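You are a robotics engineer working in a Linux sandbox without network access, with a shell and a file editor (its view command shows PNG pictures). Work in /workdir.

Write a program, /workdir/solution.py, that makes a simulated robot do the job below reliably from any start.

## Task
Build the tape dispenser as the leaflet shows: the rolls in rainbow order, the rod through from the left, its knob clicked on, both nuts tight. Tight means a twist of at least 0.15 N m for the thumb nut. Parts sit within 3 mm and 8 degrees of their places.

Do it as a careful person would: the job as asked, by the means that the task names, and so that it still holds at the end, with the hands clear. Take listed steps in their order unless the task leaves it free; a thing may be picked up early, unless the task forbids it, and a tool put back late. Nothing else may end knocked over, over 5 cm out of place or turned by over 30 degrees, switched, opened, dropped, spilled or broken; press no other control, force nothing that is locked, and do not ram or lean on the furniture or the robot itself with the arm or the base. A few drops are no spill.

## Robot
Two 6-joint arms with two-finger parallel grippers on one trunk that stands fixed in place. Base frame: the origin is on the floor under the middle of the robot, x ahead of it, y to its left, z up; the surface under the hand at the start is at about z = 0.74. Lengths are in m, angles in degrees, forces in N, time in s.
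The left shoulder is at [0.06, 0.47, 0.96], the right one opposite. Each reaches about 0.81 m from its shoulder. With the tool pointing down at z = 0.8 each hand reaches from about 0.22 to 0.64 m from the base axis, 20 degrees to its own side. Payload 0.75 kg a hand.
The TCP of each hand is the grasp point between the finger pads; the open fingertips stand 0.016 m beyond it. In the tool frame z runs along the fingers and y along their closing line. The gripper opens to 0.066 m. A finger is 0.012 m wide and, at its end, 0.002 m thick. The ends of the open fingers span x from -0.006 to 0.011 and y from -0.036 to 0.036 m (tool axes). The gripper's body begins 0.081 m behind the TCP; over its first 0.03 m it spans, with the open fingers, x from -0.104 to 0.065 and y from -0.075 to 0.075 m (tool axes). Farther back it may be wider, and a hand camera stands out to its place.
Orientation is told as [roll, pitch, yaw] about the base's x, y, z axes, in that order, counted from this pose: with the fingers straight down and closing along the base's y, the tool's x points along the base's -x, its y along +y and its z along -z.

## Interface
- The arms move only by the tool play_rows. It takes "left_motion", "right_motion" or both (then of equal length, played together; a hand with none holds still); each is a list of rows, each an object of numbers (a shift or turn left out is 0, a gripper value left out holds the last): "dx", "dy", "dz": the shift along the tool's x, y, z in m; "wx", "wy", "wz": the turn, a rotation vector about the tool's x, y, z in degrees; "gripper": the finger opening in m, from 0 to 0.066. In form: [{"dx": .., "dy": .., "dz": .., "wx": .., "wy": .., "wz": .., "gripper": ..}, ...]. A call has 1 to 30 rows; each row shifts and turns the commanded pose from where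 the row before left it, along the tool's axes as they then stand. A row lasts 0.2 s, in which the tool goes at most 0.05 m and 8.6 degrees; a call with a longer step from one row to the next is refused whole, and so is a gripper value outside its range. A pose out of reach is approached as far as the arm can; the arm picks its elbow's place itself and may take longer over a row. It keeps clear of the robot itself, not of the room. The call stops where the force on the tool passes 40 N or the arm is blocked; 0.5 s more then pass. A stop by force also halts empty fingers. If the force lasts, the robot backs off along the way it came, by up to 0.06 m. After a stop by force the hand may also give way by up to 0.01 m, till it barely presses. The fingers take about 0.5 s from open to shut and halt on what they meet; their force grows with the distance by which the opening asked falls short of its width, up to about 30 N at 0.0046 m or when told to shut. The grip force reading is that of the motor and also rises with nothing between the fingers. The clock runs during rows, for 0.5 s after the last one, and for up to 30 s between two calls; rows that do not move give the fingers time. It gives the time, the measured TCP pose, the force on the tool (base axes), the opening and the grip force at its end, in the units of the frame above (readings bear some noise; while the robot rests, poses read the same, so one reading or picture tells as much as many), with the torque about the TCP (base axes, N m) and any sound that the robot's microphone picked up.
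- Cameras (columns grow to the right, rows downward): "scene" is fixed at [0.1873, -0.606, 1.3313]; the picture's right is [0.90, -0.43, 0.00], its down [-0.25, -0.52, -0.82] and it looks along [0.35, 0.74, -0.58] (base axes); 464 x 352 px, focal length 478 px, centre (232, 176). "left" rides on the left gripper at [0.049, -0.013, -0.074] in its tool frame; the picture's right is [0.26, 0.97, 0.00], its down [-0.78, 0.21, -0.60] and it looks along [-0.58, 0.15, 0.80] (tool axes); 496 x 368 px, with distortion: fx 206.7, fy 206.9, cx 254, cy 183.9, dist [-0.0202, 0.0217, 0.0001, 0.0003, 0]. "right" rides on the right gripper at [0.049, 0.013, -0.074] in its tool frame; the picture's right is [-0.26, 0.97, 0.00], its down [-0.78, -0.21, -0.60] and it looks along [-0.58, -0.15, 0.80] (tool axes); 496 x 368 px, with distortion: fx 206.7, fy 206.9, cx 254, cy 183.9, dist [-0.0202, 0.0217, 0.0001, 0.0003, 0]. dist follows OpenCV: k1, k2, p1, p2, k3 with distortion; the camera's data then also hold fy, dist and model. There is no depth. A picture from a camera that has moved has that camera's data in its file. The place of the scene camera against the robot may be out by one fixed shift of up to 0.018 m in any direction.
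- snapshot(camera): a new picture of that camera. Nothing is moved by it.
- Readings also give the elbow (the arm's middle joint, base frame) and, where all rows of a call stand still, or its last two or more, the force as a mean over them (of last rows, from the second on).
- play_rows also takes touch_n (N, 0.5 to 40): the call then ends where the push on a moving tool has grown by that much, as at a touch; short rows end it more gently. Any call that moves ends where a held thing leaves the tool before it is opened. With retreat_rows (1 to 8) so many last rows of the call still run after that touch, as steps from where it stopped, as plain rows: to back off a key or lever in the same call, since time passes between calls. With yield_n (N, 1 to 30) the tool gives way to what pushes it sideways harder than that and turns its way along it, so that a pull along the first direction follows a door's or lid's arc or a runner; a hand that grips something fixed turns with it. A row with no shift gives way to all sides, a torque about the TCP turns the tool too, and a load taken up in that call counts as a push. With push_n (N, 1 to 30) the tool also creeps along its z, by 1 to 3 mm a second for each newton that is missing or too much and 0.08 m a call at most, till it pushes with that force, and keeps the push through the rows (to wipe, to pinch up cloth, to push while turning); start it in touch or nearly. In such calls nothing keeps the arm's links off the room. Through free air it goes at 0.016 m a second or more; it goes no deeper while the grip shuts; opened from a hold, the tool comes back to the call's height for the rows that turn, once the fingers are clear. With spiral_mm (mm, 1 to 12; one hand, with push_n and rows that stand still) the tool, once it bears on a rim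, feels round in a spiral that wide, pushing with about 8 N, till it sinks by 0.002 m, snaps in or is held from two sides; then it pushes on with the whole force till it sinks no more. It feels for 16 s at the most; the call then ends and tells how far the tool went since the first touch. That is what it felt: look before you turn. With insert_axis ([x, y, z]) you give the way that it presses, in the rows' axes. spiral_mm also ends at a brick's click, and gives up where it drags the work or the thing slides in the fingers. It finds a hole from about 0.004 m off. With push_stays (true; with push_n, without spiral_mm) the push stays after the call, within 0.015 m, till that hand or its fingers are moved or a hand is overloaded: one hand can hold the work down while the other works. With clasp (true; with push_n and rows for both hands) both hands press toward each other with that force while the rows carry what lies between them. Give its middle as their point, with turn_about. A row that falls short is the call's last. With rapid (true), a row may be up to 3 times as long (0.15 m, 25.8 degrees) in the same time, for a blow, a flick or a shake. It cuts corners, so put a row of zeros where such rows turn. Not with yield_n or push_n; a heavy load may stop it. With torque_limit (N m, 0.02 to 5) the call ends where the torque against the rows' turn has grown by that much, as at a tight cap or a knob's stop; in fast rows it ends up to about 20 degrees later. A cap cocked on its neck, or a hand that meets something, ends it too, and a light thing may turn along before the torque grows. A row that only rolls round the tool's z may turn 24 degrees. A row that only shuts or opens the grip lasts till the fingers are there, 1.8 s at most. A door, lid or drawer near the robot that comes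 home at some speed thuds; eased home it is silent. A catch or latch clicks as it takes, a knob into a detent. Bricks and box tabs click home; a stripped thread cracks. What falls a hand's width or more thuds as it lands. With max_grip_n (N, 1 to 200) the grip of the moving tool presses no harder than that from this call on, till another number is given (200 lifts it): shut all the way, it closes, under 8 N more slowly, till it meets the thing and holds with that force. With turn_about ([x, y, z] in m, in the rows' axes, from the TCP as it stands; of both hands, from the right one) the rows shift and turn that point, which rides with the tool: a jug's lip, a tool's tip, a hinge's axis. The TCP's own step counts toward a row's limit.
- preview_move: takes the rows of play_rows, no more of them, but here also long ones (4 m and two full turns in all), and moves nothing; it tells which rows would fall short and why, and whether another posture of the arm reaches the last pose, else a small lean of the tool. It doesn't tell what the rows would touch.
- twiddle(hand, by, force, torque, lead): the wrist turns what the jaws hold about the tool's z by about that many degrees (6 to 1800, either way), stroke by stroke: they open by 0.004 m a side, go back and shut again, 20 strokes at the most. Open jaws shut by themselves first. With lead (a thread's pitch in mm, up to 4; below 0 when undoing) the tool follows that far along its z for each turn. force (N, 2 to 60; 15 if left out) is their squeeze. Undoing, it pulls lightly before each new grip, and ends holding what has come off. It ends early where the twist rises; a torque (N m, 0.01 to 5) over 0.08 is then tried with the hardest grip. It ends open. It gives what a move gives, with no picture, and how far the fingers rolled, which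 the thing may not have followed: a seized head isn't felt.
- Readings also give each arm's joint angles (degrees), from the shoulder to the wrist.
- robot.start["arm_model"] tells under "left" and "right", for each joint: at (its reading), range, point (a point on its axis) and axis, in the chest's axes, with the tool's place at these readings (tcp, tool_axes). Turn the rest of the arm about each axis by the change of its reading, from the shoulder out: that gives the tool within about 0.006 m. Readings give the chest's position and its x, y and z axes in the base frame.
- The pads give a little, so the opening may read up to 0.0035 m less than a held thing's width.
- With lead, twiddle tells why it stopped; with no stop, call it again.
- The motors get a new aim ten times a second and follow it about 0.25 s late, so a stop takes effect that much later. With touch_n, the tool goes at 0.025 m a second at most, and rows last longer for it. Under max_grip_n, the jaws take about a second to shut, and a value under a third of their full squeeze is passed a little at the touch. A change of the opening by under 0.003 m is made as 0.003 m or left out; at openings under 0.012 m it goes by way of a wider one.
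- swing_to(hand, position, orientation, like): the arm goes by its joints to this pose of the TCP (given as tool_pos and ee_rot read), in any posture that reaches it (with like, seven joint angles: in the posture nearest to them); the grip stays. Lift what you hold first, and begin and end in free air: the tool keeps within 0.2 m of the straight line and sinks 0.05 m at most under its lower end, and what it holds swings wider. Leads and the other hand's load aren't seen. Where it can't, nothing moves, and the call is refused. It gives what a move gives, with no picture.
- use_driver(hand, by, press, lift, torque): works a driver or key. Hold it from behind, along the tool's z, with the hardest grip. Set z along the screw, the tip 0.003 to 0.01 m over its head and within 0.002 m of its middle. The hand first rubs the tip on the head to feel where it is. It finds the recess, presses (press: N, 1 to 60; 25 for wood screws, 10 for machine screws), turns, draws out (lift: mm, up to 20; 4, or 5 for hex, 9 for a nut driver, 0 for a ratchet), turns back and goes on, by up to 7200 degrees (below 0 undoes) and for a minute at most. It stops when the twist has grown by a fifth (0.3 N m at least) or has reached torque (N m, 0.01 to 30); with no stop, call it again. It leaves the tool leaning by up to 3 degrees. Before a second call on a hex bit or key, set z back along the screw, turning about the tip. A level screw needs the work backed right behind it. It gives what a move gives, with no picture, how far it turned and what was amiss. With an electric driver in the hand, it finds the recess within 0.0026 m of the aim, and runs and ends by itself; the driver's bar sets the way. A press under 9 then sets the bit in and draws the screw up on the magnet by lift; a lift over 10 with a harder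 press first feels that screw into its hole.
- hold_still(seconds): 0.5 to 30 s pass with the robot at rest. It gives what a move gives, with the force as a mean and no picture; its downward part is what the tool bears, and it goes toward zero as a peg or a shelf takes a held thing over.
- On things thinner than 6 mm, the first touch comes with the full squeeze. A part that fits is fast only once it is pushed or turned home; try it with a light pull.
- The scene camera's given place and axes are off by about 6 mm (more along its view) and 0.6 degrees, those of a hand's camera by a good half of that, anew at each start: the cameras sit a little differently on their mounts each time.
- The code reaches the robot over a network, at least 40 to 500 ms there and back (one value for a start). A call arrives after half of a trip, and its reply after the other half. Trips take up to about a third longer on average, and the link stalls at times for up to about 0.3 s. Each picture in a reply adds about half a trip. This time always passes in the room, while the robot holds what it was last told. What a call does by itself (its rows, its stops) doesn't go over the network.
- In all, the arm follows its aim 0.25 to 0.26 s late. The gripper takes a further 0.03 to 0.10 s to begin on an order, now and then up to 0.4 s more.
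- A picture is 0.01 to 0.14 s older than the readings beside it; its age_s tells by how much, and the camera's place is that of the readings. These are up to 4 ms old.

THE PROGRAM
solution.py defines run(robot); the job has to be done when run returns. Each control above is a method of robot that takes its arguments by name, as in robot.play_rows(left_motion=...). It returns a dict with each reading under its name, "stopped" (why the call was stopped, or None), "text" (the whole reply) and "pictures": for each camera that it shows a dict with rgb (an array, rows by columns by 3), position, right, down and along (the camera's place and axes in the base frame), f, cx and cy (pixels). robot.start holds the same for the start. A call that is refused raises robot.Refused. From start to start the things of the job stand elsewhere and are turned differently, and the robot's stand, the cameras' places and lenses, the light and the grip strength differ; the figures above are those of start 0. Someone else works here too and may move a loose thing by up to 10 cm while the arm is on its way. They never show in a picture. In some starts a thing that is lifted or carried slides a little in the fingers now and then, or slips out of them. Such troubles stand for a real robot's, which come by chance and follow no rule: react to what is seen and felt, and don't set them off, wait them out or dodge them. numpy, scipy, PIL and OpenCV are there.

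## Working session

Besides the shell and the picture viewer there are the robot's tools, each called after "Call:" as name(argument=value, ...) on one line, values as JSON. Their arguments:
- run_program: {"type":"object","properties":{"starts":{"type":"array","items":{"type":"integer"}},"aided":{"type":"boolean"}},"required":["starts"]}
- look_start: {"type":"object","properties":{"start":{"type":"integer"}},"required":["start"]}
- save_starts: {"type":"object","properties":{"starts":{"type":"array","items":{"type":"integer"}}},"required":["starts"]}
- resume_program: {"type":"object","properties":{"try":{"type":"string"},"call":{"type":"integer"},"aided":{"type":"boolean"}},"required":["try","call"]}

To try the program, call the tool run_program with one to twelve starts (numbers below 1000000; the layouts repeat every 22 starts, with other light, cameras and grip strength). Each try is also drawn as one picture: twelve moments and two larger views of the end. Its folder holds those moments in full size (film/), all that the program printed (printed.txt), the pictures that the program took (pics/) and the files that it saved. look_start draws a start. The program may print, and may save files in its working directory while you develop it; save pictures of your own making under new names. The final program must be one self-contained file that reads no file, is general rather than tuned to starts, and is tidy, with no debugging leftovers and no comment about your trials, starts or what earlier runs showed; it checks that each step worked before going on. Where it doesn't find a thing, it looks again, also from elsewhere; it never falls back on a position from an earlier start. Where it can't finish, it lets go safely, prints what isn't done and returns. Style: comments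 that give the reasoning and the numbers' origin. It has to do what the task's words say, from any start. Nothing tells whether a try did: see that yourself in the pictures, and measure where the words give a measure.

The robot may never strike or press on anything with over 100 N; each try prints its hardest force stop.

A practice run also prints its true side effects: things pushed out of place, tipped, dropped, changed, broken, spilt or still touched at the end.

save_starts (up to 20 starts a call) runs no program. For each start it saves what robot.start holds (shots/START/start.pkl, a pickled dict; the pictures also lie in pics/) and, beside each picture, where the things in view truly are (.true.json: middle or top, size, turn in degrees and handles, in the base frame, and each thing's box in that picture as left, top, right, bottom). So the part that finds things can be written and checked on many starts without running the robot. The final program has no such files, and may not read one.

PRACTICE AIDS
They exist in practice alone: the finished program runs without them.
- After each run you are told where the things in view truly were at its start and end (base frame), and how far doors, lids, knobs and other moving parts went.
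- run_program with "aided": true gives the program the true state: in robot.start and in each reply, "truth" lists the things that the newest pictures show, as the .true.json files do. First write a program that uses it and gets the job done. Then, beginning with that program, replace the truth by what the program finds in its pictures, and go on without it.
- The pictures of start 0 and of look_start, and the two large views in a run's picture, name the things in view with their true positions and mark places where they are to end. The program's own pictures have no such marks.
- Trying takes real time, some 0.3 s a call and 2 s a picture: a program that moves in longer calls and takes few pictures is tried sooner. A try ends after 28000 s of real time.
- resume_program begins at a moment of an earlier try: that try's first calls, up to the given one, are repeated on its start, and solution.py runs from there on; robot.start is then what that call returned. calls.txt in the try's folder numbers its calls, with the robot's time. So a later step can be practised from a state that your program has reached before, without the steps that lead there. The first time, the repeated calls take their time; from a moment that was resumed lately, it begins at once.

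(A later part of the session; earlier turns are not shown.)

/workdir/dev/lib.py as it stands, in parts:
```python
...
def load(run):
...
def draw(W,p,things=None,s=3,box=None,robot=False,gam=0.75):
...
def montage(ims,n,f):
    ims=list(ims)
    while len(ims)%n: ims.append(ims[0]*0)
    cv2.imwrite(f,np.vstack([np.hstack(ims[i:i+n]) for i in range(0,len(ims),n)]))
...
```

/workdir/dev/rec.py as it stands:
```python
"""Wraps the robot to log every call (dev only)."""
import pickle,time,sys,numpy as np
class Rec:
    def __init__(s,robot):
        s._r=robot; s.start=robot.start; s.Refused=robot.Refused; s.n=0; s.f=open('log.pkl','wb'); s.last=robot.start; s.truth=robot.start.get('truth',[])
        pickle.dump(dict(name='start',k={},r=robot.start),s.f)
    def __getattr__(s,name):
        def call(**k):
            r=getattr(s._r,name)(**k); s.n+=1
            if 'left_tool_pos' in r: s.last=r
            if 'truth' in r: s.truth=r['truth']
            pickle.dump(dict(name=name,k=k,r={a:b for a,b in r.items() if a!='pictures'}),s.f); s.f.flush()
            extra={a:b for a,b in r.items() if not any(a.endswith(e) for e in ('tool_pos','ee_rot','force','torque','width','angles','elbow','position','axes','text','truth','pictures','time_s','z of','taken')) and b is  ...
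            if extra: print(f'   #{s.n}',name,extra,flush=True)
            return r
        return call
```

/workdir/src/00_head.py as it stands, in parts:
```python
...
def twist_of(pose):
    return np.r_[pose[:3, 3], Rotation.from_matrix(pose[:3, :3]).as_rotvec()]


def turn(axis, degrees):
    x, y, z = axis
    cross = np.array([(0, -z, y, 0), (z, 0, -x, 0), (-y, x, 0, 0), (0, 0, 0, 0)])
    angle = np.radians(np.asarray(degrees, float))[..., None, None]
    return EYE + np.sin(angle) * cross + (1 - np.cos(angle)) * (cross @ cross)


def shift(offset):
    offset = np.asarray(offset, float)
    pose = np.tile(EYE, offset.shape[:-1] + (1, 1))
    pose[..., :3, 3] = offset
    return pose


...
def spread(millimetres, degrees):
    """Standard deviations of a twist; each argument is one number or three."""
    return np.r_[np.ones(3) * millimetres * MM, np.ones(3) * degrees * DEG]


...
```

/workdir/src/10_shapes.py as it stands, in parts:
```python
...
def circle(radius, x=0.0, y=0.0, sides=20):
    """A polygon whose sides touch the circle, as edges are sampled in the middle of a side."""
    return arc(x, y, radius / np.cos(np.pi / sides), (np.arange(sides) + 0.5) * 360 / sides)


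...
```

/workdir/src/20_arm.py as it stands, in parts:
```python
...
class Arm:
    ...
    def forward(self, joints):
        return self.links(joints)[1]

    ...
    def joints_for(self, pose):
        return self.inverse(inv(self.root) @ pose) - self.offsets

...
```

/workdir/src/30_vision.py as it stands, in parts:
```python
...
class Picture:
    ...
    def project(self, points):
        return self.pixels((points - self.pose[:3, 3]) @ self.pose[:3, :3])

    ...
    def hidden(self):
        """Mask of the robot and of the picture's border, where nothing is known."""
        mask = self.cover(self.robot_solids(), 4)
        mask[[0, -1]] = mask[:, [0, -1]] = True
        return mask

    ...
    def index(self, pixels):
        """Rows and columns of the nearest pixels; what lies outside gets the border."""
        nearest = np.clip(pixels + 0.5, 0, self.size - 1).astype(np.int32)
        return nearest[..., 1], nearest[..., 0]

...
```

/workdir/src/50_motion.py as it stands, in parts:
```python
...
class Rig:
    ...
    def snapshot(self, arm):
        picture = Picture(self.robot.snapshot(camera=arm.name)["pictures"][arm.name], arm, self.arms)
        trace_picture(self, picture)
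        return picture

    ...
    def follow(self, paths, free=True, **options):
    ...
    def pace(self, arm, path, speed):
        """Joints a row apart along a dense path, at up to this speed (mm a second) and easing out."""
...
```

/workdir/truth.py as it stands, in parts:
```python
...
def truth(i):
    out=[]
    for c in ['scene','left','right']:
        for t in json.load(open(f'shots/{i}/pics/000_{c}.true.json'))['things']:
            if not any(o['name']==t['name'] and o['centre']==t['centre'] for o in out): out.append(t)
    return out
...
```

View /workdir/tmp/a.png

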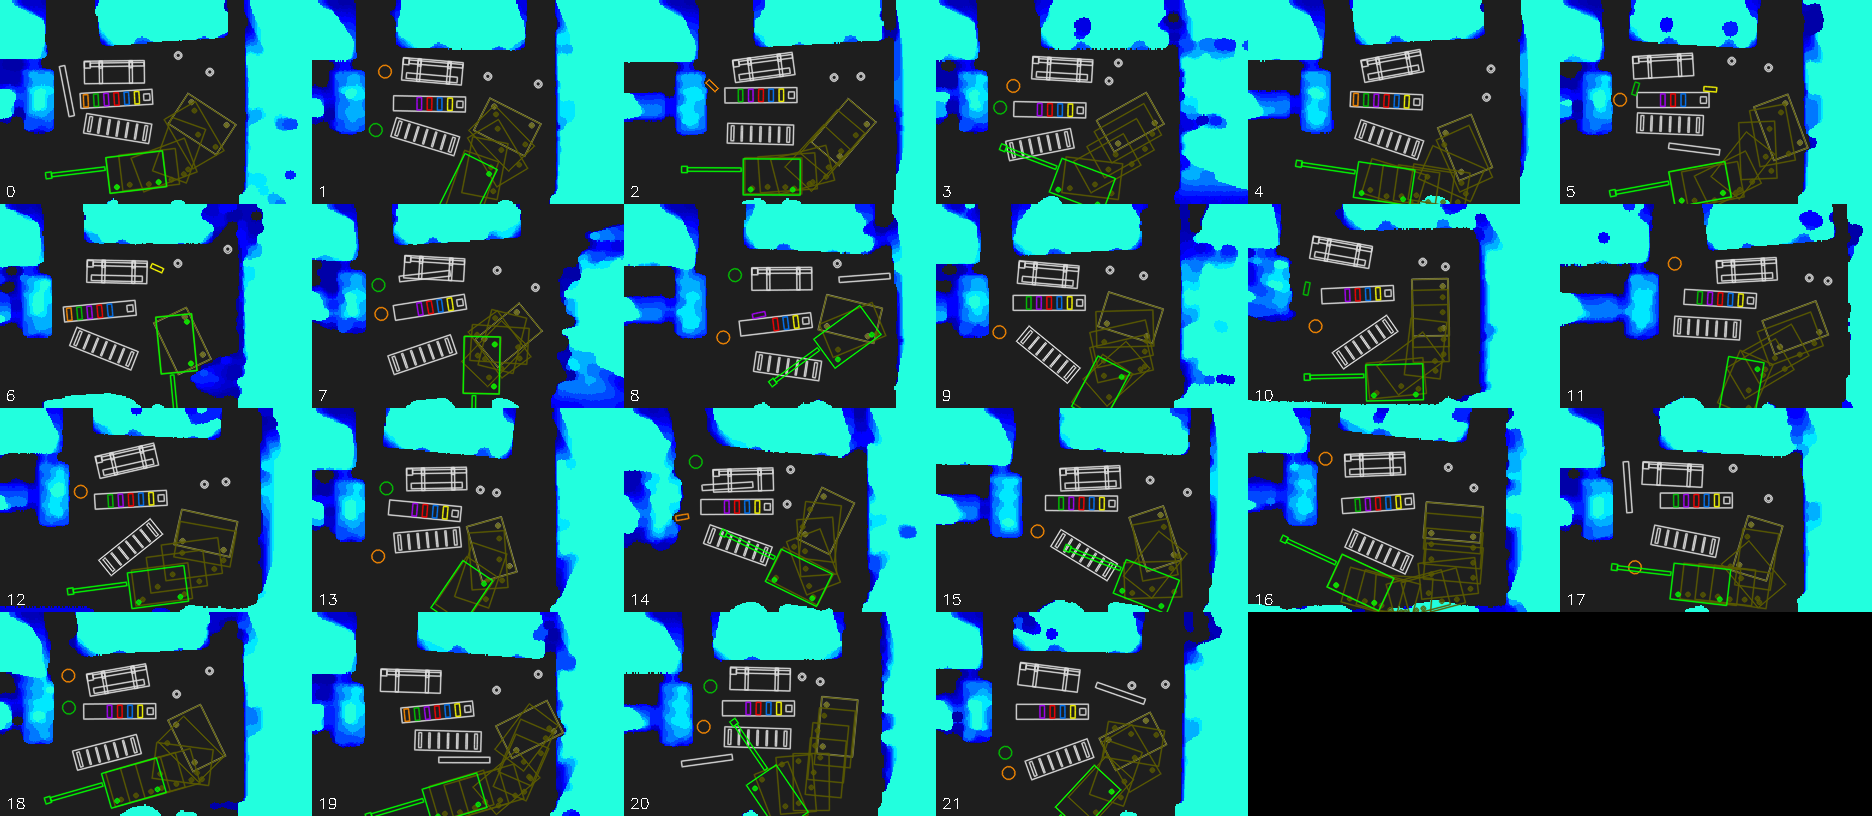

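```bash
cd /workdir && cat solution.py; cat tmp/sag.py; ls runs/012_start0; ls start0/pics
```

```text
import sys; sys.path.insert(0,'/workdir/dev')
from lib import *
from rec import Rec
SURVEY=[(.55,.1,20,0,-135),(.4,.1,40,0,-135),(.3,.1,-15,0,-45),(.3,.3,20,-25,-45),(.4,.3,-15,-25,0),(.5,.3,-15,25,90),(.5,.4,0,0,90),(.55,0,40,0,135),(.55,.2,20,25,135),(.4,.2,40,25,135)]
def run(robot):
    sys.stdout=open('out.txt','w',buffering=1)
    R=Rec(robot); rig=Rig(R); W=rig.world; P=[]
    PARK=np.array([5,-25,120,0,80,0.])
    def go(d):
        r=rig.follow({a:rig.pace(a,np.linspace(a.joints,q,60),170) for a,q in d.items()})
    go({a:PARK for a in W.arms}); P.append(rig.snapshot(None))
    for a in W.arms:
        for x,y,t,l,r in SURVEY:
            go({a:W.arms[0].joints_for(shift((x,y,.92))@turn(Z,np.degrees(np.arctan2(y-.47,x-.06)))@turn(Y,-t)@turn(X,l)@TOOL_DOWN@turn(Z,r))})
            P.append(rig.snapshot(a))
        go({a:PARK})
    pickle.dump((W,P),open('survey.pkl','wb'))
import sys; sys.path.insert(0,'/workdir/dev')
from lib import *
def moves(f):
    out=[]
    with open(f,'rb') as h:
        while True:
            try: out.append(pickle.load(h))
            except Exception: return out
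D=[]
for k,f in enumerate(sorted(glob.glob(sys.argv[1]))):
    for n,b,path,c,pull,q in moves(f): D.append(np.r_[2*k+(n=='right'),q,c[-1]-q,pull,path[-1]-b])
D=np.array(D); g=D[:,0].astype(int); q=D[:,1:7]; e=D[:,7:13]; pull=D[:,13:19]; d=D[:,19:25]
a=World(pickle.load(open('shots/0/start.pkl','rb'))).arms[0]
wr,tool=a.links(q)
J=np.array([jac(a,x) for x in q])
s1=np.sin((q[:,1]+CRANK)*DEG); s2=np.sin((q[:,1]+q[:,2])*DEG)
for j in range(6):
    m=(np.abs(pull[:,j])>.99)&(np.abs(d[:,j])>1)
    F=np.c_[np.ones(len(q)),pull[:,j],-J[:,2,j],-J[:,2,j]*pull[:,j]]
    c=np.linalg.lstsq(F[m],e[m,j],rcond=1e-3)[0]; r=e[:,j]-F@c
    per=np.array([np.linalg.lstsq(F[m&(g==k),:2],r[m&(g==k)],rcond=None)[0] for k in np.unique(g)])
    r2=r-dot(F[:,:2],per[np.unique(g,return_inverse=True)[1]])
    print(j,m.sum(),c,'res',r[m].std().round(2),'per-arm sd',per.std(0),'left-right',per[::2].mean(0)-per[1::2].mean(0),'then',r2[m].std().round(2))
# with a constant left-multiplied error of the command per arm
Ji=inv(J); G=np.unique(g,return_inverse=True)[1]; n=G.max()+1
A=[];b=[];jj=[]
for i in range(len(q)):
    B=Ji[i]@np.block([[np.eye(3)*MM/DEG,np.cross(np.eye(3),tool[i,:3,3]-(.3,0,1.07)).T],[np.zeros((3,3)),np.eye(3)]])
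    for j in range(6):
        if abs(pull[i,j])>.99 and abs(d[i,j])>1:
            r=np.zeros(24+6*n); r[4*j:4*j+4]=1,pull[i,j],-J[i,2,j],abs(J[i,2,j])*pull[i,j]; r[24+6*G[i]:30+6*G[i]]=B[j]; A.append(r); b.append(e[i,j]); jj.append(j)
A=np.array(A);b=np.array(b);jj=np.array(jj)
x=np.linalg.solve(A.T@A+np.diag(np.r_[np.full(24,1e-3),np.tile([.002]*3+[.04]*3,n)]),A.T@b); r=b-A@x
print(x[:24].reshape(6,4),[r[jj==j].std().round(2) for j in range(6)]); E=x[24:].reshape(-1,6); print(E[::2].mean(0),E[::2].std(0),E[1::2].mean(0))
000_left.json
000_left.png
000_right.json
000_right.png
000_scene.json
000_scene.pngls: cannot access 'runs/012_start0': No such file or directory
```

View /workdir/start0/pics/000_scene.png

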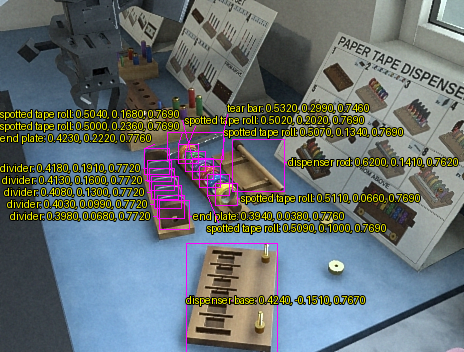

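```bash
cd /workdir && cat truth.py; python -c "
from truth import truth
for t in truth(0): print({k:v for k,v in t.items() if k in ('name','centre','top','size','turn','yaw')})
"; ls shots/4/pics; ls runs
```

```text
import json,sys
def truth(i):
    out=[]
    for c in ['scene','left','right']:
        for t in json.load(open(f'shots/{i}/pics/000_{c}.true.json'))['things']:
            if not any(o['name']==t['name'] and o['centre']==t['centre'] for o in out): out.append(t)
    return out
if __name__=='__main__':
    import pickle
    names=set()
    for i in range(22):
        T=truth(i)
        d=pickle.load(open(f'shots/{i}/start.pkl','rb'))
        print('---',i,d['chest position'],d['arm_model']['left']['point'][1],d['pictures']['scene']['position'],d['pictures']['left']['f'])
        for t in T:
            names.add(t['name'])
            if t['name']=='divider': continue
            if t['name']=='spotted tape roll' and t['centre'][2]-T[0]['foot_top_z'][0]>0.026 and i>0 and T[0]['name']=='dispenser base': continue
            print('  ',t['name'][-9:],t['centre'],t['yaw'],t['tilt'],t['foot_top_z'][0], end=';')
        print()
    print(names)
{'name': 'dispenser base', 'centre': [0.424, -0.151, 0.767], 'size': [0.19, 0.12, 0.054], 'yaw': 57.0}
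{'name': 'end plate', 'centre': [0.423, 0.222, 0.776], 'size': [0.009, 0.05, 0.062], 'yaw': -99.0}
{'name': 'end plate', 'centre': [0.394, 0.038, 0.776], 'size': [0.009, 0.05, 0.062], 'yaw': -99.0}
{'name': 'divider', 'centre': [0.418, 0.191, 0.772], 'size': [0.004, 0.05, 0.054], 'yaw': -99.0}
{'name': 'divider', 'centre': [0.413, 0.16, 0.772], 'size': [0.004, 0.05, 0.054], 'yaw': -99.0}
{'name': 'divider', 'centre': [0.408, 0.13, 0.772], 'size': [0.004, 0.05, 0.054], 'yaw': -99.0}
{'name': 'divider', 'centre': [0.403, 0.099, 0.772], 'size': [0.004, 0.05, 0.054], 'yaw': -99.0}
{'name': 'divider', 'centre': [0.398, 0.068, 0.772], 'size': [0.004, 0.05, 0.054], 'yaw': -99.0}
{'name': 'spotted tape roll', 'centre': [0.507, 0.134, 0.769], 'size': [0.015, 0.042, 0.042], 'yaw': -86.0}
{'name': 'spotted tape roll', 'centre': [0.5, 0.236, 0.769], 'size': [0.015, 0.042, 0.042], 'yaw': -86.0}
{'name': 'spotted tape roll', 'centre': [0.511, 0.066, 0.769], 'size': [0.015, 0.042, 0.042], 'yaw': -86.0}
{'name': 'spotted tape roll', 'centre': [0.502, 0.202, 0.769], 'size': [0.015, 0.042, 0.042], 'yaw': -86.0}
{'name': 'spotted tape roll', 'centre': [0.509, 0.1, 0.769], 'size': [0.015, 0.042, 0.042], 'yaw': -86.0}
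{'name': 'spotted tape roll', 'centre': [0.504, 0.168, 0.769], 'size': [0.015, 0.042, 0.042], 'yaw': -86.0}
{'name': 'dispenser rod', 'centre': [0.62, 0.141, 0.762], 'size': [0.022, 0.022, 0.202], 'yaw': -179.0}
{'name': 'tear bar', 'centre': [0.532, 0.299, 0.746], 'size': [0.17, 0.018, 0.012], 'yaw': -169.0}
000_left.json
000_left.png
000_left.true.json
000_right.json
000_right.png
000_right.true.json
000_scene.json
000_scene.png
000_scene.true.json
003_start0
004_start0
004_start7
005_start0
005_start11
005_start21
005_start8
006_start0
006_start10
006_start7
007_start0
008_start0
009_start0
009_start11
009_start8
010_start0
010_start11
010_start8
011_start0
011_start11
012_start1
012_start5
013_start0
013_start10
013_start11
013_start2
013_start3
013_start4
013_start6
013_start7
013_start8
013_start9
014_start12
014_start13
014_start14
014_start15
014_start16
014_start17
014_start18
014_start19
014_start20
014_start21
```

```bash
cd /workdir && ls runs/014_start16/ runs/014_start16/film runs/014_start16/pics | head -60; ./m 5 0.75 - runs/014_start16/pics/*_right.png runs/014_start16/film/*1[01]*.png
```

```text
runs/014_start16/:
calls.txt
film
film.png
log.pkl
moves.pkl
out.txt
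pics
printed.txt
solution.py
survey.pkl

runs/014_start16/film:
00_0s.png
01_4s.png
02_18s.png
03_24s.png
04_37s.png
05_43s.png
06_55s.png
07_63s.png
08_75s.png
09_82s.png
10_96s.png
11_96s.png

runs/014_start16/pics:
000_left.json
000_left.png
000_right.json
000_right.png
000_scene.json
000_scene.png
002_scene.json
002_scene.png
004_left.json
004_left.png
007_left.json
007_left.png
010_left.json
010_left.png
012_left.json
012_left.png
015_left.json
015_left.png
017_left.json
017_left.png
020_left.json
020_left.png
023_left.json
023_left.png
025_left.json
025_left.png
028_left.json
028_left.png
032_right.json
032_right.png
035_right.json
035_right.png
038_right.json
```

View /workdir/tmp/a.png

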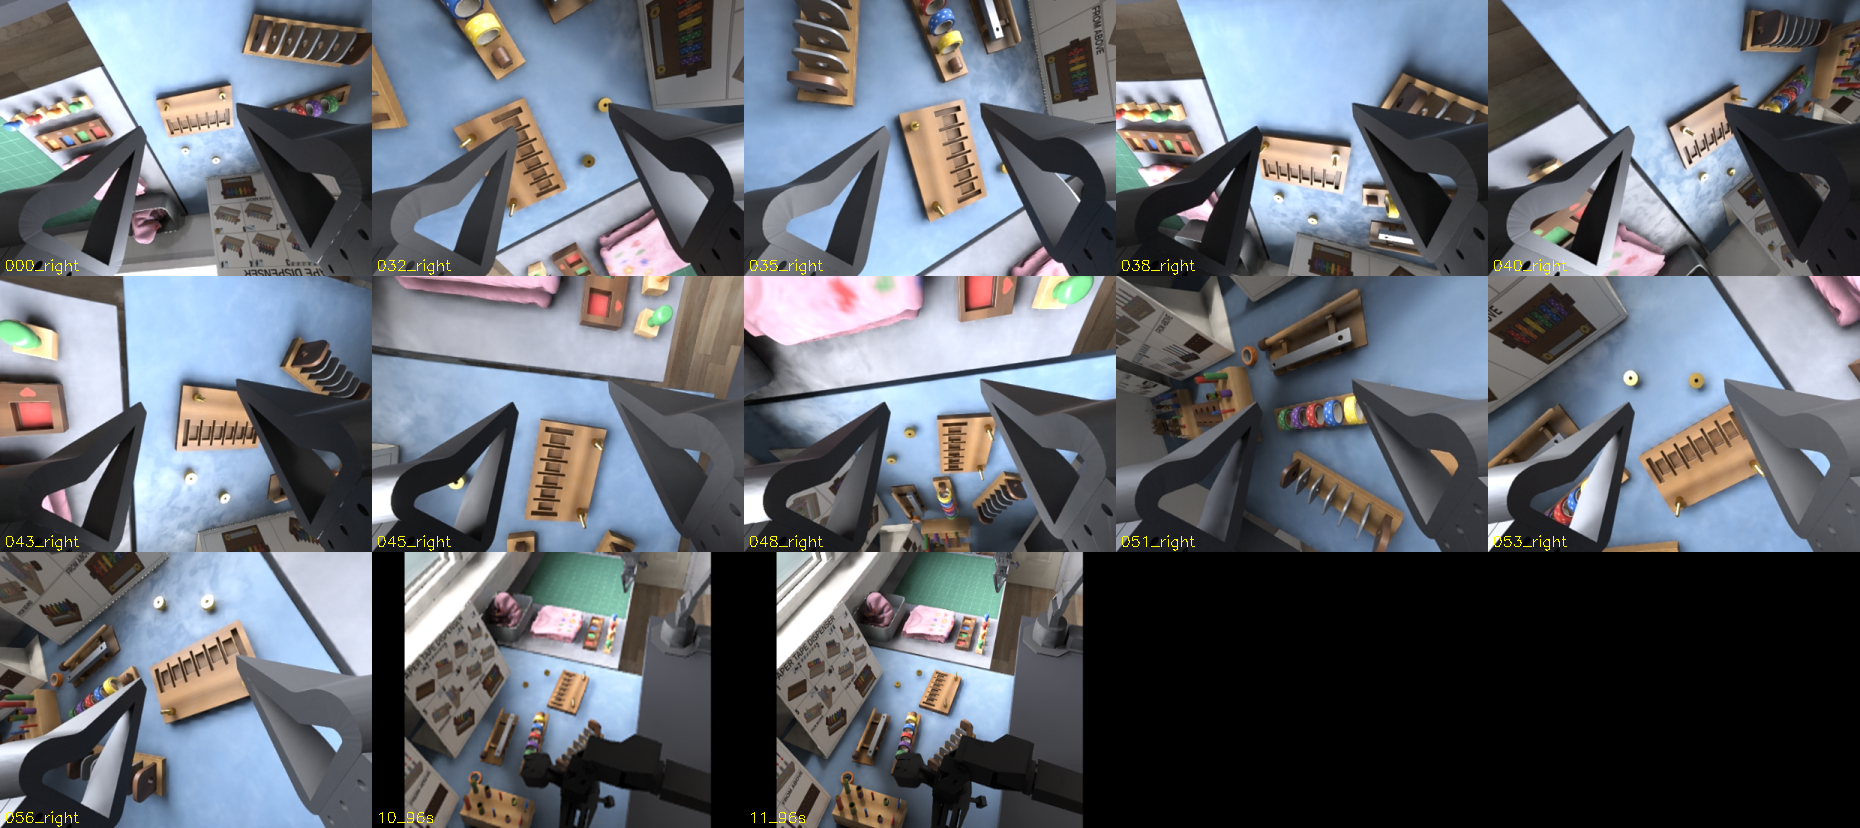

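View /workdir/runs/014_start16/film.png

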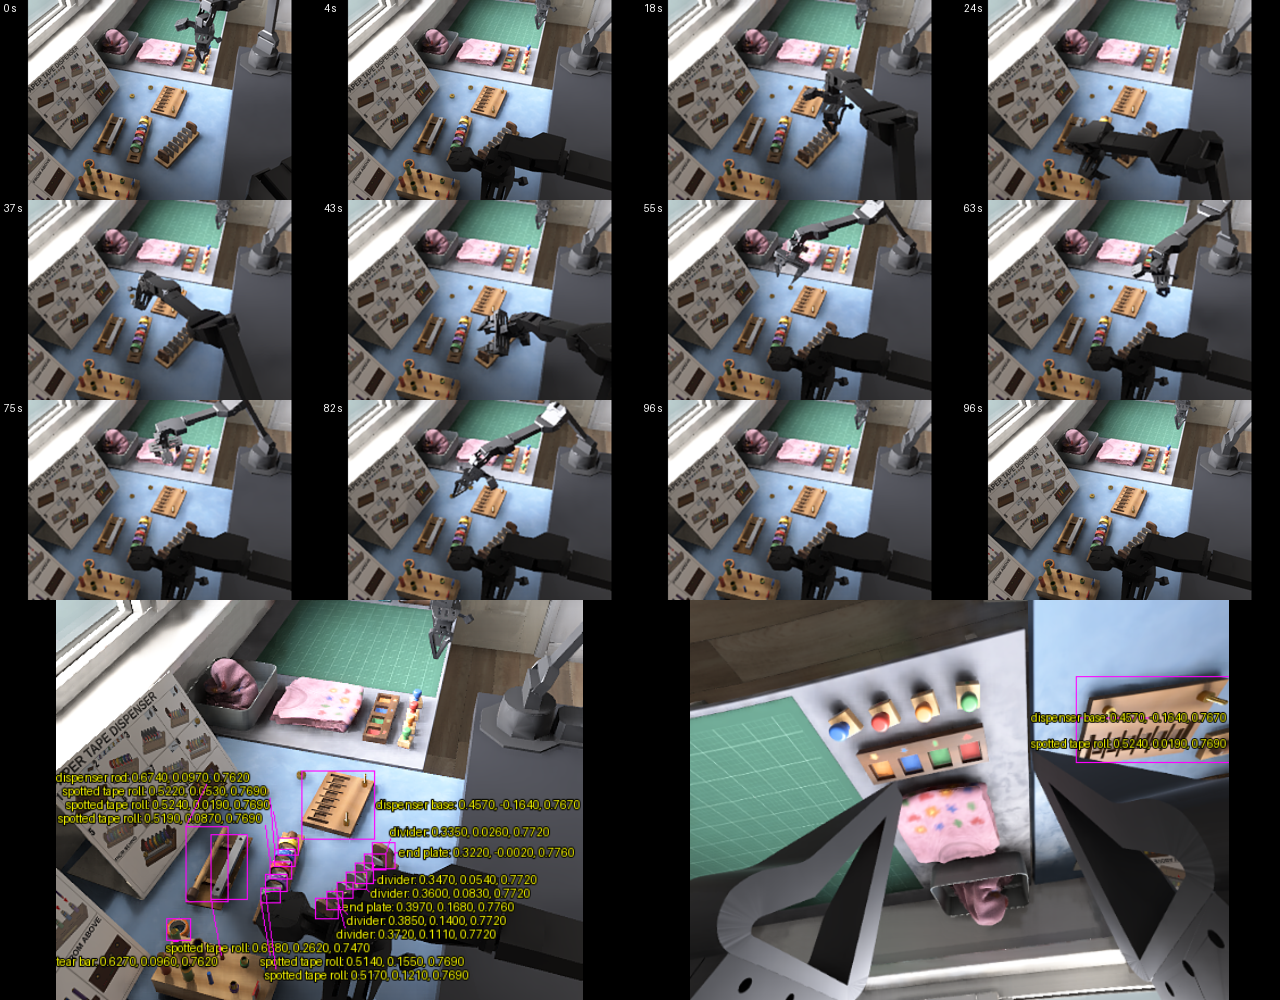

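```bash
cd /workdir && cat > solution.py <<'EOF'
import sys; sys.path.insert(0,'/workdir/dev')
from lib import *
from rec import Rec
SURVEY=[(.55,.1,20,0,-135),(.4,.1,40,0,-135),(.3,.1,-15,0,-45),(.3,.3,20,-25,-45),(.4,.3,-15,-25,0),(.5,.3,-15,25,90),(.5,.4,0,0,90),(.55,0,40,0,135),(.55,.2,20,25,135),(.4,.2,40,25,135)]
def run(robot):
    sys.stdout=open('out.txt','w',buffering=1)
    R=Rec(robot); rig=Rig(R); W=rig.world; P=[]
    PARK=np.array([5,-25,120,0,80,0.])
    def go(d):
        r=rig.follow({a:rig.pace(a,np.linspace(a.joints,q,60),170) for a,q in d.items()})
    for a in W.arms:
        M=a.forward(PARK)
        r=rig.call('swing_to',hand=a.name,position=M[:3,3].tolist(),orientation=Rotation.from_matrix(M[:3,:3]@TOOL_DOWN[:3,:3]).as_euler('xyz',degrees=True).tolist(),like=np.insert(PARK,2,0).tolist())
        a.command=M; print(a.name,a.joints,r[a.name+'_joint angles'])
    for a in W.arms:
        for x,y,t,l,r in SURVEY:
            go({a:W.arms[0].joints_for(shift((x,y,.92))@turn(Z,np.degrees(np.arctan2(y-.47,x-.06)))@turn(Y,-t)@turn(X,l)@TOOL_DOWN@turn(Z,r))})
            P.append(rig.snapshot(a))
        for x,y,z,t in [(.33,.1,.95,0),(.33,.1,.87,20),(.3,.3,.9,10),(.3,-.05,.9,10)]:
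            go({a:W.arms[0].joints_for(shift((x,y,z))@turn(Y,t)@TOOL_DOWN@turn(Z,180))})
            P.append(rig.snapshot(a))
        go({a:W.arms[0].joints_for(shift((.3,.1,.95))@turn(Z,-60)@TOOL_DOWN)})
        if a.name=='left':
          for x,y,z in [(.24,.1,.78),(.2,.1,.78),(.16,.1,.78),(.12,.1,.78),(.05,.1,.86),(.05,.1,.83),(.05,.1,.8),(.05,.1,.77)]:
            t=twist_of(inv(a.command)@shift((x,y,z))@turn(Z,-90)@TOOL_DOWN)/spread(1000,1)
            print(x,y,z,R.preview_move(left_motion=[dict(zip(("dx", "dy", "dz", "wx", "wy", "wz"),t.tolist()))])['text'])
        go({a:PARK})
    pickle.dump((W,P),open('survey.pkl','wb'))
EOF
python - <<'EOF'
import pickle
d=pickle.load(open('/workdir/shots/16/start.pkl','rb')); print(d.keys()); print(d['arm_model']['left']); print(d['text'][:1500])
EOF
```

```text
dict_keys(['stopped', 'text', 'time_s', 'left_tool_pos', 'left_ee_rot', 'left_force', 'left_wrist_torque', 'left_width', 'left_grip_force', 'left_joint angles', 'left_elbow', 'right_tool_pos', 'right_ee_rot', 'right_force', 'right_wrist_torque', 'right_width', 'right_grip_force', 'right_joint angles', 'right_elbow', 'chest position', 'chest axes', 'pictures', 'arm_model'])
{'at': [-41.02, 2.34, 0.0, 86.44, -0.1, 93.28, -40.95], 'range': [[-175.0, 175.0], [-104.0, 70.0], [0.0, 0.0], [2.0, 178.0], [-175.0, 175.0], [-105.0, 126.0], [-175.0, 175.0]], 'point': [[0.06, 0.47, -0.0481], [0.06, 0.47, 0.0], [0.06, 0.47, 0.0], [0.1141, 0.5171, 0.2973], [0.265, 0.6484, 0.3016], [0.3404, 0.714, 0.3037], [0.3375, 0.7116, 0.199]], 'axis': [[0.0, 0.0, -1.0], [-0.6564, 0.7544, 0.0], [0.0, 0.0, 0.0], [-0.6564, 0.7544, 0.0], [-0.7543, -0.6562, -0.0212], [-0.6564, 0.7544, 0.0017], [0.0283, 0.0224, 0.9994]], 'slides': [False, False, False, False, False, False, False], 'tcp': [0.3349,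 0.7095, 0.1041], 'tool_axes': [[-0.9996, -0.0019, 0.0275], [-0.0025, 0.9997, -0.0223], [-0.0275, -0.0224, -0.9994]]}
time_s: 0.0
left_tool_pos: [0.335, 0.7098, 1.064]
left_ee_rot: [-1.3, 1.6, 0.1]
left_force: [-1.0, 0.1, 0.1]
left_wrist_torque: [-0.02, -0.01, 0.0]
left_width: 0.066
left_grip_force: 0.0
left_joint angles: [-41.0, 2.3, 0.0, 86.4, -0.1, 93.3, -40.9]
left_elbow: [0.114, 0.517, 1.2571]
right_tool_pos: [0.3254, -0.1395, 1.0523]
right_ee_rot: [-0.5, 0.4, 0.1]
right_force: [-0.7, 0.7, -0.8]
right_wrist_torque: [-0.02, -0.03, -0.01]
right_width: 0.066
right_grip_force: 0.0
right_joint angles: [51.2, 13.1, 0.0, 74.3, 0.1, 93.2, 51.1]
right_elbow: [0.1389, -0.3719, 1.239]
chest position: [-0.0001, 0.0, 0.96]
chest axes: [[1.0, 0.0, 0.0], [0.0, 1.0, 0.0], [0.0, 0.0, 1.0]]
```

Call:
run_program(starts=[16,9,4], aided=true)

```text
start 16: the program ran to its end; ended at 132 s after 70 calls; force stops 0; side effects: none; picture: runs/015_start16/film.png
truly, at the start (base frame, m): dispenser base middle [0.457, -0.164, 0.767], turned -95.0 degrees; end plate middle [0.397, 0.168, 0.776], turned -114.0 degrees; end plate middle [0.322, -0.002, 0.776], turned -114.0 degrees; divider middle [0.385, 0.14, 0.772], turned -114.0 degrees; divider middle [0.372, 0.111, 0.772], turned -114.0 degrees; divider middle [0.36, 0.083, 0.772], turned -114.0 degrees; divider middle [0.347, 0.054, 0.772], turned -114.0 degrees; divider middle [0.335, 0.026, 0.772], turned -114.0 degrees; spotted tape roll middle [0.519, 0.087, 0.769], turned -86.0 degrees; spotted tape roll middle [0.668, 0.262, 0.747], turned 177.0 degrees; spotted tape roll middle [0.524, 0.019, 0.769], turned -86.0 degrees; spotted tape roll middle [0.514, 0.155, 0.769], turned -86.0 degrees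; spotted tape roll middle [0.522, 0.053, 0.769], turned -86.0 degrees; spotted tape roll middle [0.517, 0.121, 0.769], turned -86.0 degrees; dispenser rod middle [0.674, 0.097, 0.762], turned -178.0 degrees; tear bar middle [0.627, 0.096, 0.762], turned -88.0 degrees
truly, at the end (base frame, m): dispenser base middle [0.457, -0.164, 0.767], turned -95.0 degrees; end plate middle [0.397, 0.168, 0.776], turned -114.0 degrees; end plate middle [0.322, -0.002, 0.776], turned -114.0 degrees; divider middle [0.385, 0.14, 0.772], turned -114.0 degrees; divider middle [0.372, 0.111, 0.772], turned -114.0 degrees; divider middle [0.36, 0.083, 0.772], turned -114.0 degrees; divider middle [0.347, 0.054, 0.772], turned -114.0 degrees; divider middle [0.335, 0.026, 0.772], turned -114.0 degrees; spotted tape roll middle [0.519, 0.087, 0.769], turned -86.0 degrees; spotted tape roll middle [0.668, 0.262, 0.747], turned 177.0 degrees; spotted tape roll middle [0.524, 0.019, 0.769], turned -86.0 degrees; spotted tape roll middle [0.514, 0.155, 0.769], turned -86.0 degrees; spotted tape roll middle [0.522, 0.053, 0.769], turned -86.0 degrees; spotted tape roll middle [0.517, 0.121, 0.769], turned -86.0 degrees; dispenser rod middle [0.674, 0.097, 0.762], turned -178.0 degrees; tear bar middle [0.627, 0.096, 0.762], turned -88.0 degrees

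start 9: the program ran to its end; ended at 138 s after 70 calls; force stops 0; side effects: none; picture: runs/015_start9/film.png
truly, at the start (base frame, m): dispenser base middle [0.46, -0.131, 0.767], turned -107.0 degrees; end plate middle [0.397, 0.215, 0.776], turned -129.0 degrees; end plate middle [0.279, 0.071, 0.776], turned -129.0 degrees; divider middle [0.377, 0.191, 0.772], turned -129.0 degrees; divider middle [0.357, 0.167, 0.772], turned -129.0 degrees; divider middle [0.338, 0.143, 0.772], turned -129.0 degrees; divider middle [0.318, 0.119, 0.772], turned -129.0 degrees; divider middle [0.298, 0.095, 0.772], turned -129.0 degrees; spotted tape roll middle [0.51, 0.14, 0.769], turned -90.0 degrees; spotted tape roll middle [0.413, 0.306, 0.747], turned -70.0 degrees; spotted tape roll middle [0.51, 0.072, 0.769], turned -90.0 degrees; spotted tape roll middle [0.51, 0.208, 0.769], turned -90.0 degrees; spotted tape roll middle [0.51, 0.106, 0.769], turned -90.0 degrees; spotted tape roll middle [0.51, 0.174, 0.769], turned -90.0 degrees; dispenser rod middle [0.628, 0.14, 0.762], turned 175.0 degrees; tear bar middle [0.582, 0.145, 0.762], turned -95.0 degrees
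truly, at the end (base frame, m): dispenser base middle [0.46, -0.131, 0.767], turned -107.0 degrees; end plate middle [0.279, 0.071, 0.776], turned -129.0 degrees; divider middle [0.318, 0.119, 0.772], turned -129.0 degrees; divider middle [0.298, 0.095, 0.772], turned -129.0 degrees; fabric stamp middle [0.292, -0.455, 0.766], turned -87.0 degrees; fabric stamp middle [0.292, -0.39, 0.766], turned -99.0 degrees; fabric stamp middle [0.292, -0.52, 0.766], turned -83.0 degrees; stamp holder middle [0.375, -0.485, 0.75], turned -90.0 degrees; fabric stamp middle [0.292, -0.585, 0.766], turned -76.0 degrees; pen stand middle [0.49, 0.585, 0.754], turned -90.0 degrees; pen barrel middle [0.582, 0.414, 0.799], turned 90.0 degrees; folded t-shirt middle [0.56, -0.488, 0.771], turned -89.0 degrees; folded t-shirt middle [0.568, -0.483, 0.75], turned -91.0 degrees; plate holder middle [0.338, 0.143, 0.748], turned -129.0 degrees

start 4: the program ran to its end; ended at 119 s after 70 calls; force stops 0; side effects: none; picture: runs/015_start4/film.png
truly, at the start (base frame, m): dispenser base middle [0.347, -0.204, 0.767], turned -158.0 degrees; end plate middle [0.403, 0.137, 0.776], turned -109.0 degrees; end plate middle [0.344, -0.039, 0.776], turned -109.0 degrees; divider middle [0.393, 0.108, 0.772], turned -109.0 degrees; divider middle [0.383, 0.078, 0.772], turned -109.0 degrees; divider middle [0.374, 0.049, 0.772], turned -109.0 degrees; divider middle [0.364, 0.02, 0.772], turned -109.0 degrees; divider middle [0.354, -0.01, 0.772], turned -109.0 degrees; spotted tape roll middle [0.503, 0.059, 0.769], turned -92.0 degrees; spotted tape roll middle [0.507, 0.16, 0.769], turned -92.0 degrees; spotted tape roll middle [0.5, -0.009, 0.769], turned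 -92.0 degrees; spotted tape roll middle [0.506, 0.126, 0.769], turned -92.0 degrees; spotted tape roll middle [0.502, 0.025, 0.769], turned -92.0 degrees; spotted tape roll middle [0.504, 0.092, 0.769], turned -92.0 degrees; dispenser rod middle [0.643, 0.042, 0.762], turned -170.0 degrees; tear bar middle [0.597, 0.035, 0.762], turned -80.0 degrees
truly, at the end (base frame, m): dispenser base middle [0.347, -0.204, 0.767], turned -158.0 degrees; end plate middle [0.344, -0.039, 0.776], turned -109.0 degrees; divider middle [0.364, 0.02, 0.772], turned -109.0 degrees; divider middle [0.354, -0.01, 0.772], turned -109.0 degrees; spotted tape roll middle [0.5, -0.009, 0.769], turned -92.0 degrees; rod knob middle [0.499, -0.043, 0.761], turned -92.0 degrees; thumb nut middle [0.609, -0.29, 0.747], turned -16.0 degrees; fabric stamp middle [0.292, -0.49, 0.766], turned -99.0 degrees; fabric stamp middle [0.292, -0.555, 0.766], turned -87.0 degrees; fabric stamp middle [0.292, -0.62, 0.766], turned -83.0 degrees; stamp holder middle [0.375, -0.585, 0.75], turned -90.0 degrees; fabric stamp middle [0.292, -0.685, 0.766], turned -76.0 degrees; folded t-shirt middle [0.56, -0.588, 0.771], turned -89.0 degrees; folded t-shirt middle [0.568, -0.583, 0.75], turned -91.0 degrees
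```

```bash
cd /workdir && W=330 ./o 16; python tmp/sag.py 'runs/015*/moves.pkl'; cat > tmp/t.py <<'EOF'
import sys; sys.path.insert(0,'/workdir/dev')
from lib import *
ims=[]
for s in (16,9,4):
    W,P=pickle.load(open(f'runs/015_start{s}/survey.pkl','rb')); W.tie(P)
    for p in [P[10],P[11],P[24],P[26]]:
        im=draw(W,p,[],1,gam=.55)
        for x,z,c in [(.16,.74,(0,0,255)),(.2,.74,(0,255,255)),(.16,.833,(0,255,0))]:
            for u in p.project(np.array([(x,y,z) for y in np.arange(-.6,.6,.02)])): cv2.circle(im,tuple(np.clip(u,-999,999).astype(int)),1,c,-1)
        ims.append(im)
    pickle.dump((W,P),open(f'tmp/e{s}.pkl','wb'))
montage(ims,4,'tmp/a.png')
EOF
python tmp/t.py
```

```text
/workdir/runs/015_start16
left [ 4.79 -23.94 119.89 -0.09 80.25 -0.20] [4.7, -23.9, 0.0, 119.9, 0.0, 80.3, -0.3]
right [ 5.26 -23.57 119.70 -0.21 80.47 0.19] [5.3, -23.6, 0.0, 119.7, -0.2, 80.4, 0.2]
 #32 preview_move {'every row is in reach': ''}
0.24 0.1 0.78 every row is in reach
 #33 preview_move {'left hand would fall short': "row 1 (row 1: the arm would meet the robot's body; short by 0.053 m and 8.0 degrees; no clear posture reaches the last pose from here)"}
0.2 0.1 0.78 left hand would fall short: row 1 (row 1: the arm would meet the robot's body; short by 0.053 m and 8.0 degrees; no clear posture reaches the last pose from here)
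 #34 preview_move {'left hand would fall short': "row 1 (row 1: the arm would meet the robot's body; short by 0.09 m and 12.0 degrees; no clear posture reaches the last pose from here)"}
0.16 0.1 0.78 left hand would fall short: row 1 (row 1: the arm would meet the robot's body; short by 0.09 m and 12.0 degrees; no clear posture reaches the last pose from here)
 #35 preview_move {'left hand would fall short': "row 1 (row 1: the arm would meet the robot's body; short by 0.104 m and 12.0 degrees; no clear posture reaches the last pose from here)"}
0.12 0.1 0.78 left hand would fall short: row 1 (row 1: the arm would meet the robot's body; short by 0.104 m and 12.0 degrees; no clear posture reaches the last pose from here)
 #36 preview_move {'every row is in reach': ''}
0.05 0.1 0.86 every row is in reach
 #37 preview_move {'left hand would fall short': "row 1 (row 1: the arm would meet the robot's body; short by 0.052 m and 5.0 degrees; no clear posture reaches the last pose from here)"}
0.05 0.1 0.83 left hand would fall short: row 1 (row 1: the arm would meet the robot's body; short by 0.052 m and 5.0 degrees; no clear posture reaches the last pose from here)
 #38 preview_move {'left hand would fall short': "row 1 (row 1: the arm would meet the robot's body; short by 0.1 m and 10.0 degrees; no clear posture reaches the last pose from here)"}
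0.05 0.1 0.8 left hand would fall short: row 1 (row 1: the arm would meet the robot's body; short by 0.1 m and 10.0 degrees; no clear posture reaches the last pose from here)
 #39 preview_move {'left hand would fall short': "row 1 (row 1: the arm would meet the robot's body; short by 0.138 m and 13.0 degrees; no clear posture reaches the last pose from here)"}
0.05 0.1 0.77 left hand would fall short: row 1 (row 1: the arm would meet the robot's body; short by 0.138 m and 13.0 degrees; no clear posture reaches the last pose from here)
0 84 [-0.01  0.16  0.00  0.00] res 0.15 per-arm sd [ 0.06  0.04] left-right [ 0.01  0.04] then 0.13
1 96 [-0.34  0.09 -2.02  1.95] res 0.28 per-arm sd [ 0.06  0.08] left-right [ 0.02 -0.14] then 0.26
2 96 [-0.23  0.56 -0.53 -0.04] res 0.49 per-arm sd [ 0.11  0.12] left-right [ 0.08 -0.18] then 0.47
3 66 [ 0.02  0.25 -1.64  0.41] res 0.17 per-arm sd [ 0.05  0.05] left-right [-0.00  0.04] then 0.16
4 96 [ 0.06  0.32 -0.73  1.63] res 0.3 per-arm sd [ 0.04  0.07] left-right [-0.02 -0.01] then 0.29
5 90 [-0.01  0.18  0.00  0.00] res 0.27 per-arm sd [ 0.08  0.02] left-right [ 0.00  0.00] then 0.26
[[-0.02  0.15  0.00  0.00]
 [-0.12  0.20 -2.28  1.68]
 [-0.19  0.46  0.03 -0.08]
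 [-0.08  0.23 -0.87  0.83]
 [-0.02  0.23 -1.09  1.17]
 [-0.02  0.17  0.00  0.00]] [np.float64(0.14), np.float64(0.21), np.float64(0.29), np.float64(0.17), np.float64(0.23), np.float64(0.25)]
[-0.27 -0.08  1.57 -0.17 -0.14 -0.04] [ 0.36  0.47  0.58  0.09  0.01  0.06] [ 0.37 -0.38  2.69 -0.28 -0.16  0.10]
```

View /workdir/tmp/a.png

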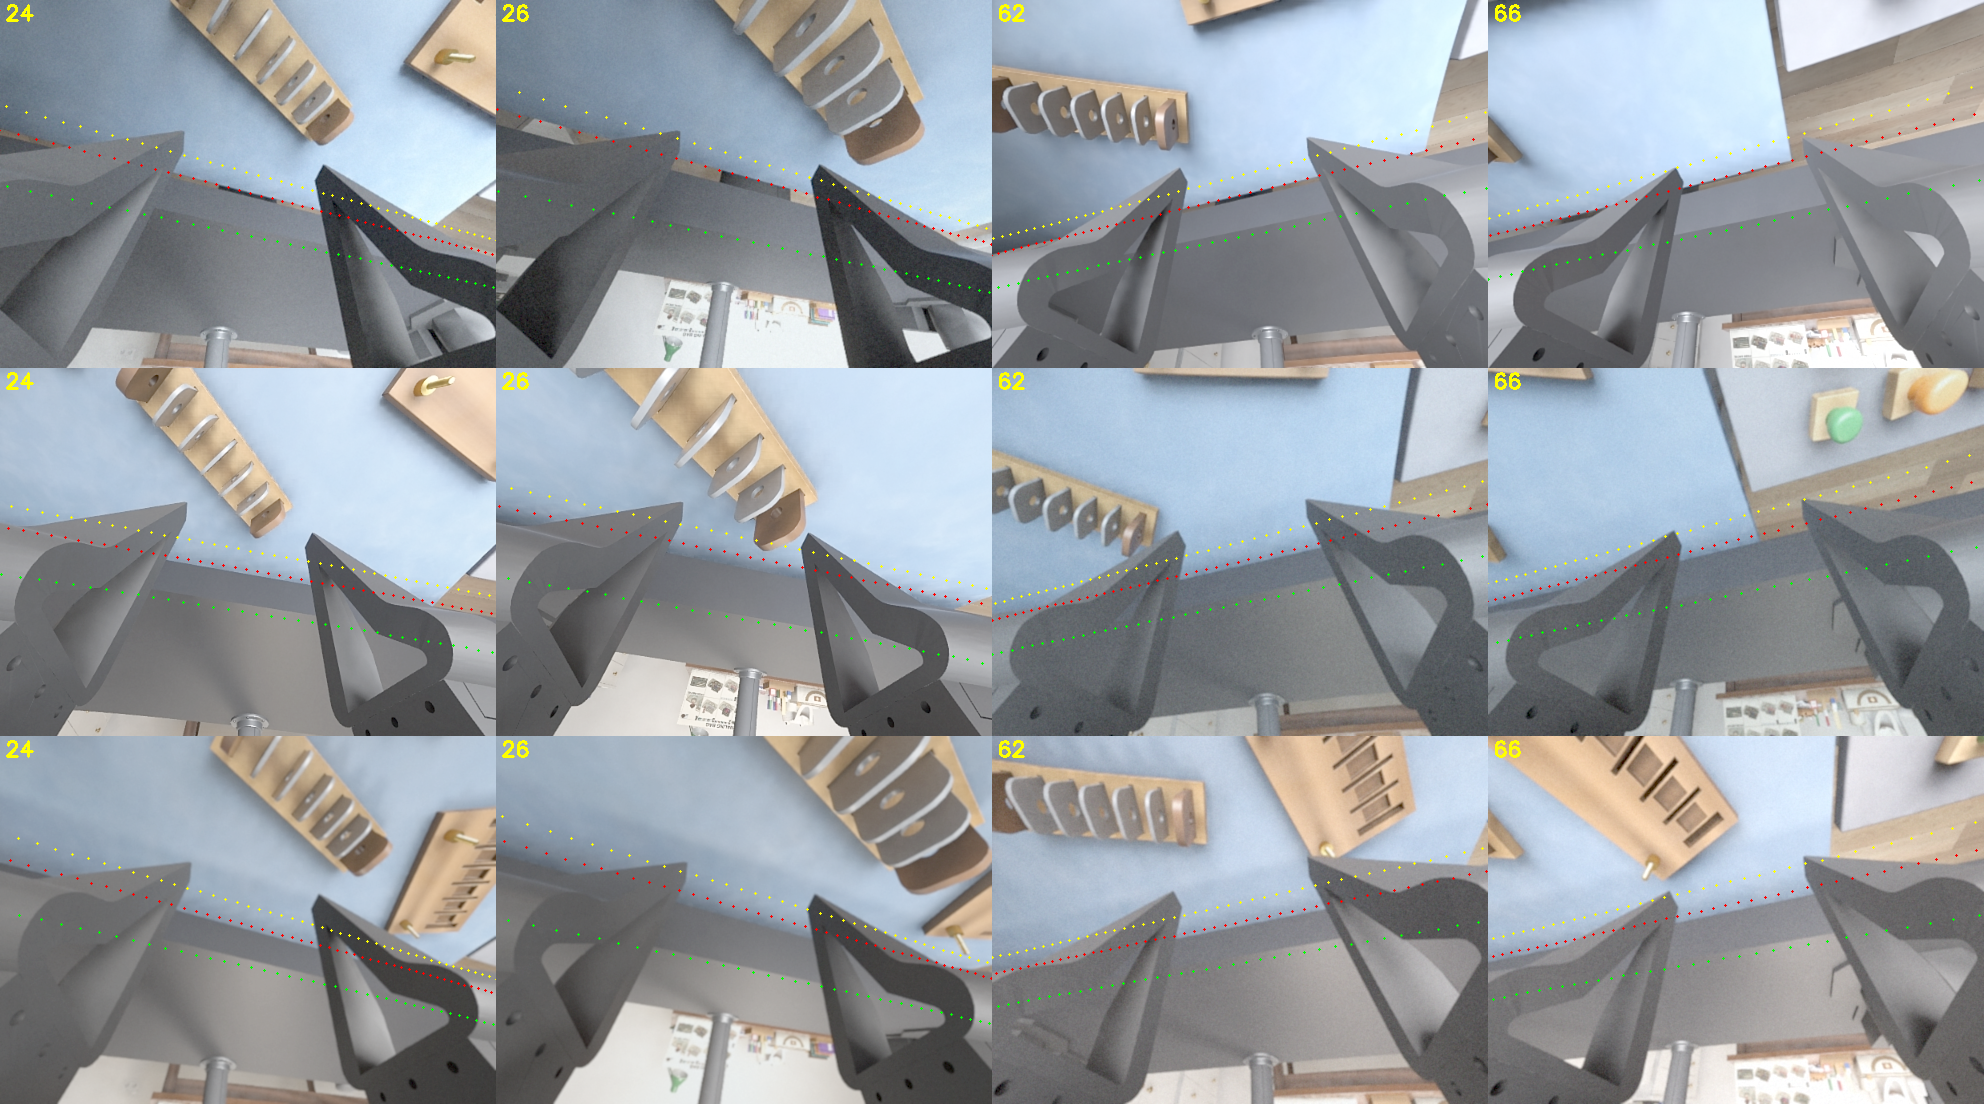

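```bash
cd /workdir && cat > tmp/t.py <<'EOF'
import sys; sys.path.insert(0,'/workdir/dev')
from lib import *
xs=np.arange(.1,.24,.002); zs=np.arange(.70,.87,.002); ims=[]
for s in (16,9,4):
    W,P=pickle.load(open(f'tmp/e{s}.pkl','rb')); A=np.zeros((len(zs),len(xs))); N=A+50
    for p in P:
        p.aim(EYE); g=cv2.GaussianBlur(np.log(p.rgb.mean(2).astype('f4')+10),(0,0),1); m=np.minimum(np.hypot(cv2.Sobel(g,-1,1,0),cv2.Sobel(g,-1,0,1)),.25)
        pts=np.stack(np.broadcast_arrays(xs[None,:,None],np.arange(-.35,.35,.01)[None,None],zs[:,None,None]),-1)
        i=p.index(p.project(pts)); ok=~p.hidden[i]; A+=(m[i]*ok).sum(2); N+=ok.sum(2)
    A/=N; from scipy.ndimage import maximum_filter
    pk=np.argwhere(A==maximum_filter(A,7)); print(s,[(round(xs[j],3),round(zs[i],3),round(A[i,j],2)) for i,j in sorted(pk.tolist(),key=lambda k:-A[k[0],k[1]])[:4]])
EOF
python tmp/t.py | sed 's/np.float64//g'
```

```text
16 [((0.16), (0.738), (0.2)), ((0.178), (0.772), (0.2)), ((0.2), (0.784), (0.18)), ((0.116), (0.708), (0.17))]
9 [((0.138), (0.728), (0.21)), ((0.172), (0.766), (0.2)), ((0.204), (0.8), (0.15)), ((0.178), (0.834), (0.13))]
4 [((0.144), (0.734), (0.21)), ((0.176), (0.834), (0.16)), ((0.196), (0.77), (0.14)), ((0.1), (0.78), (0.1))]
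```

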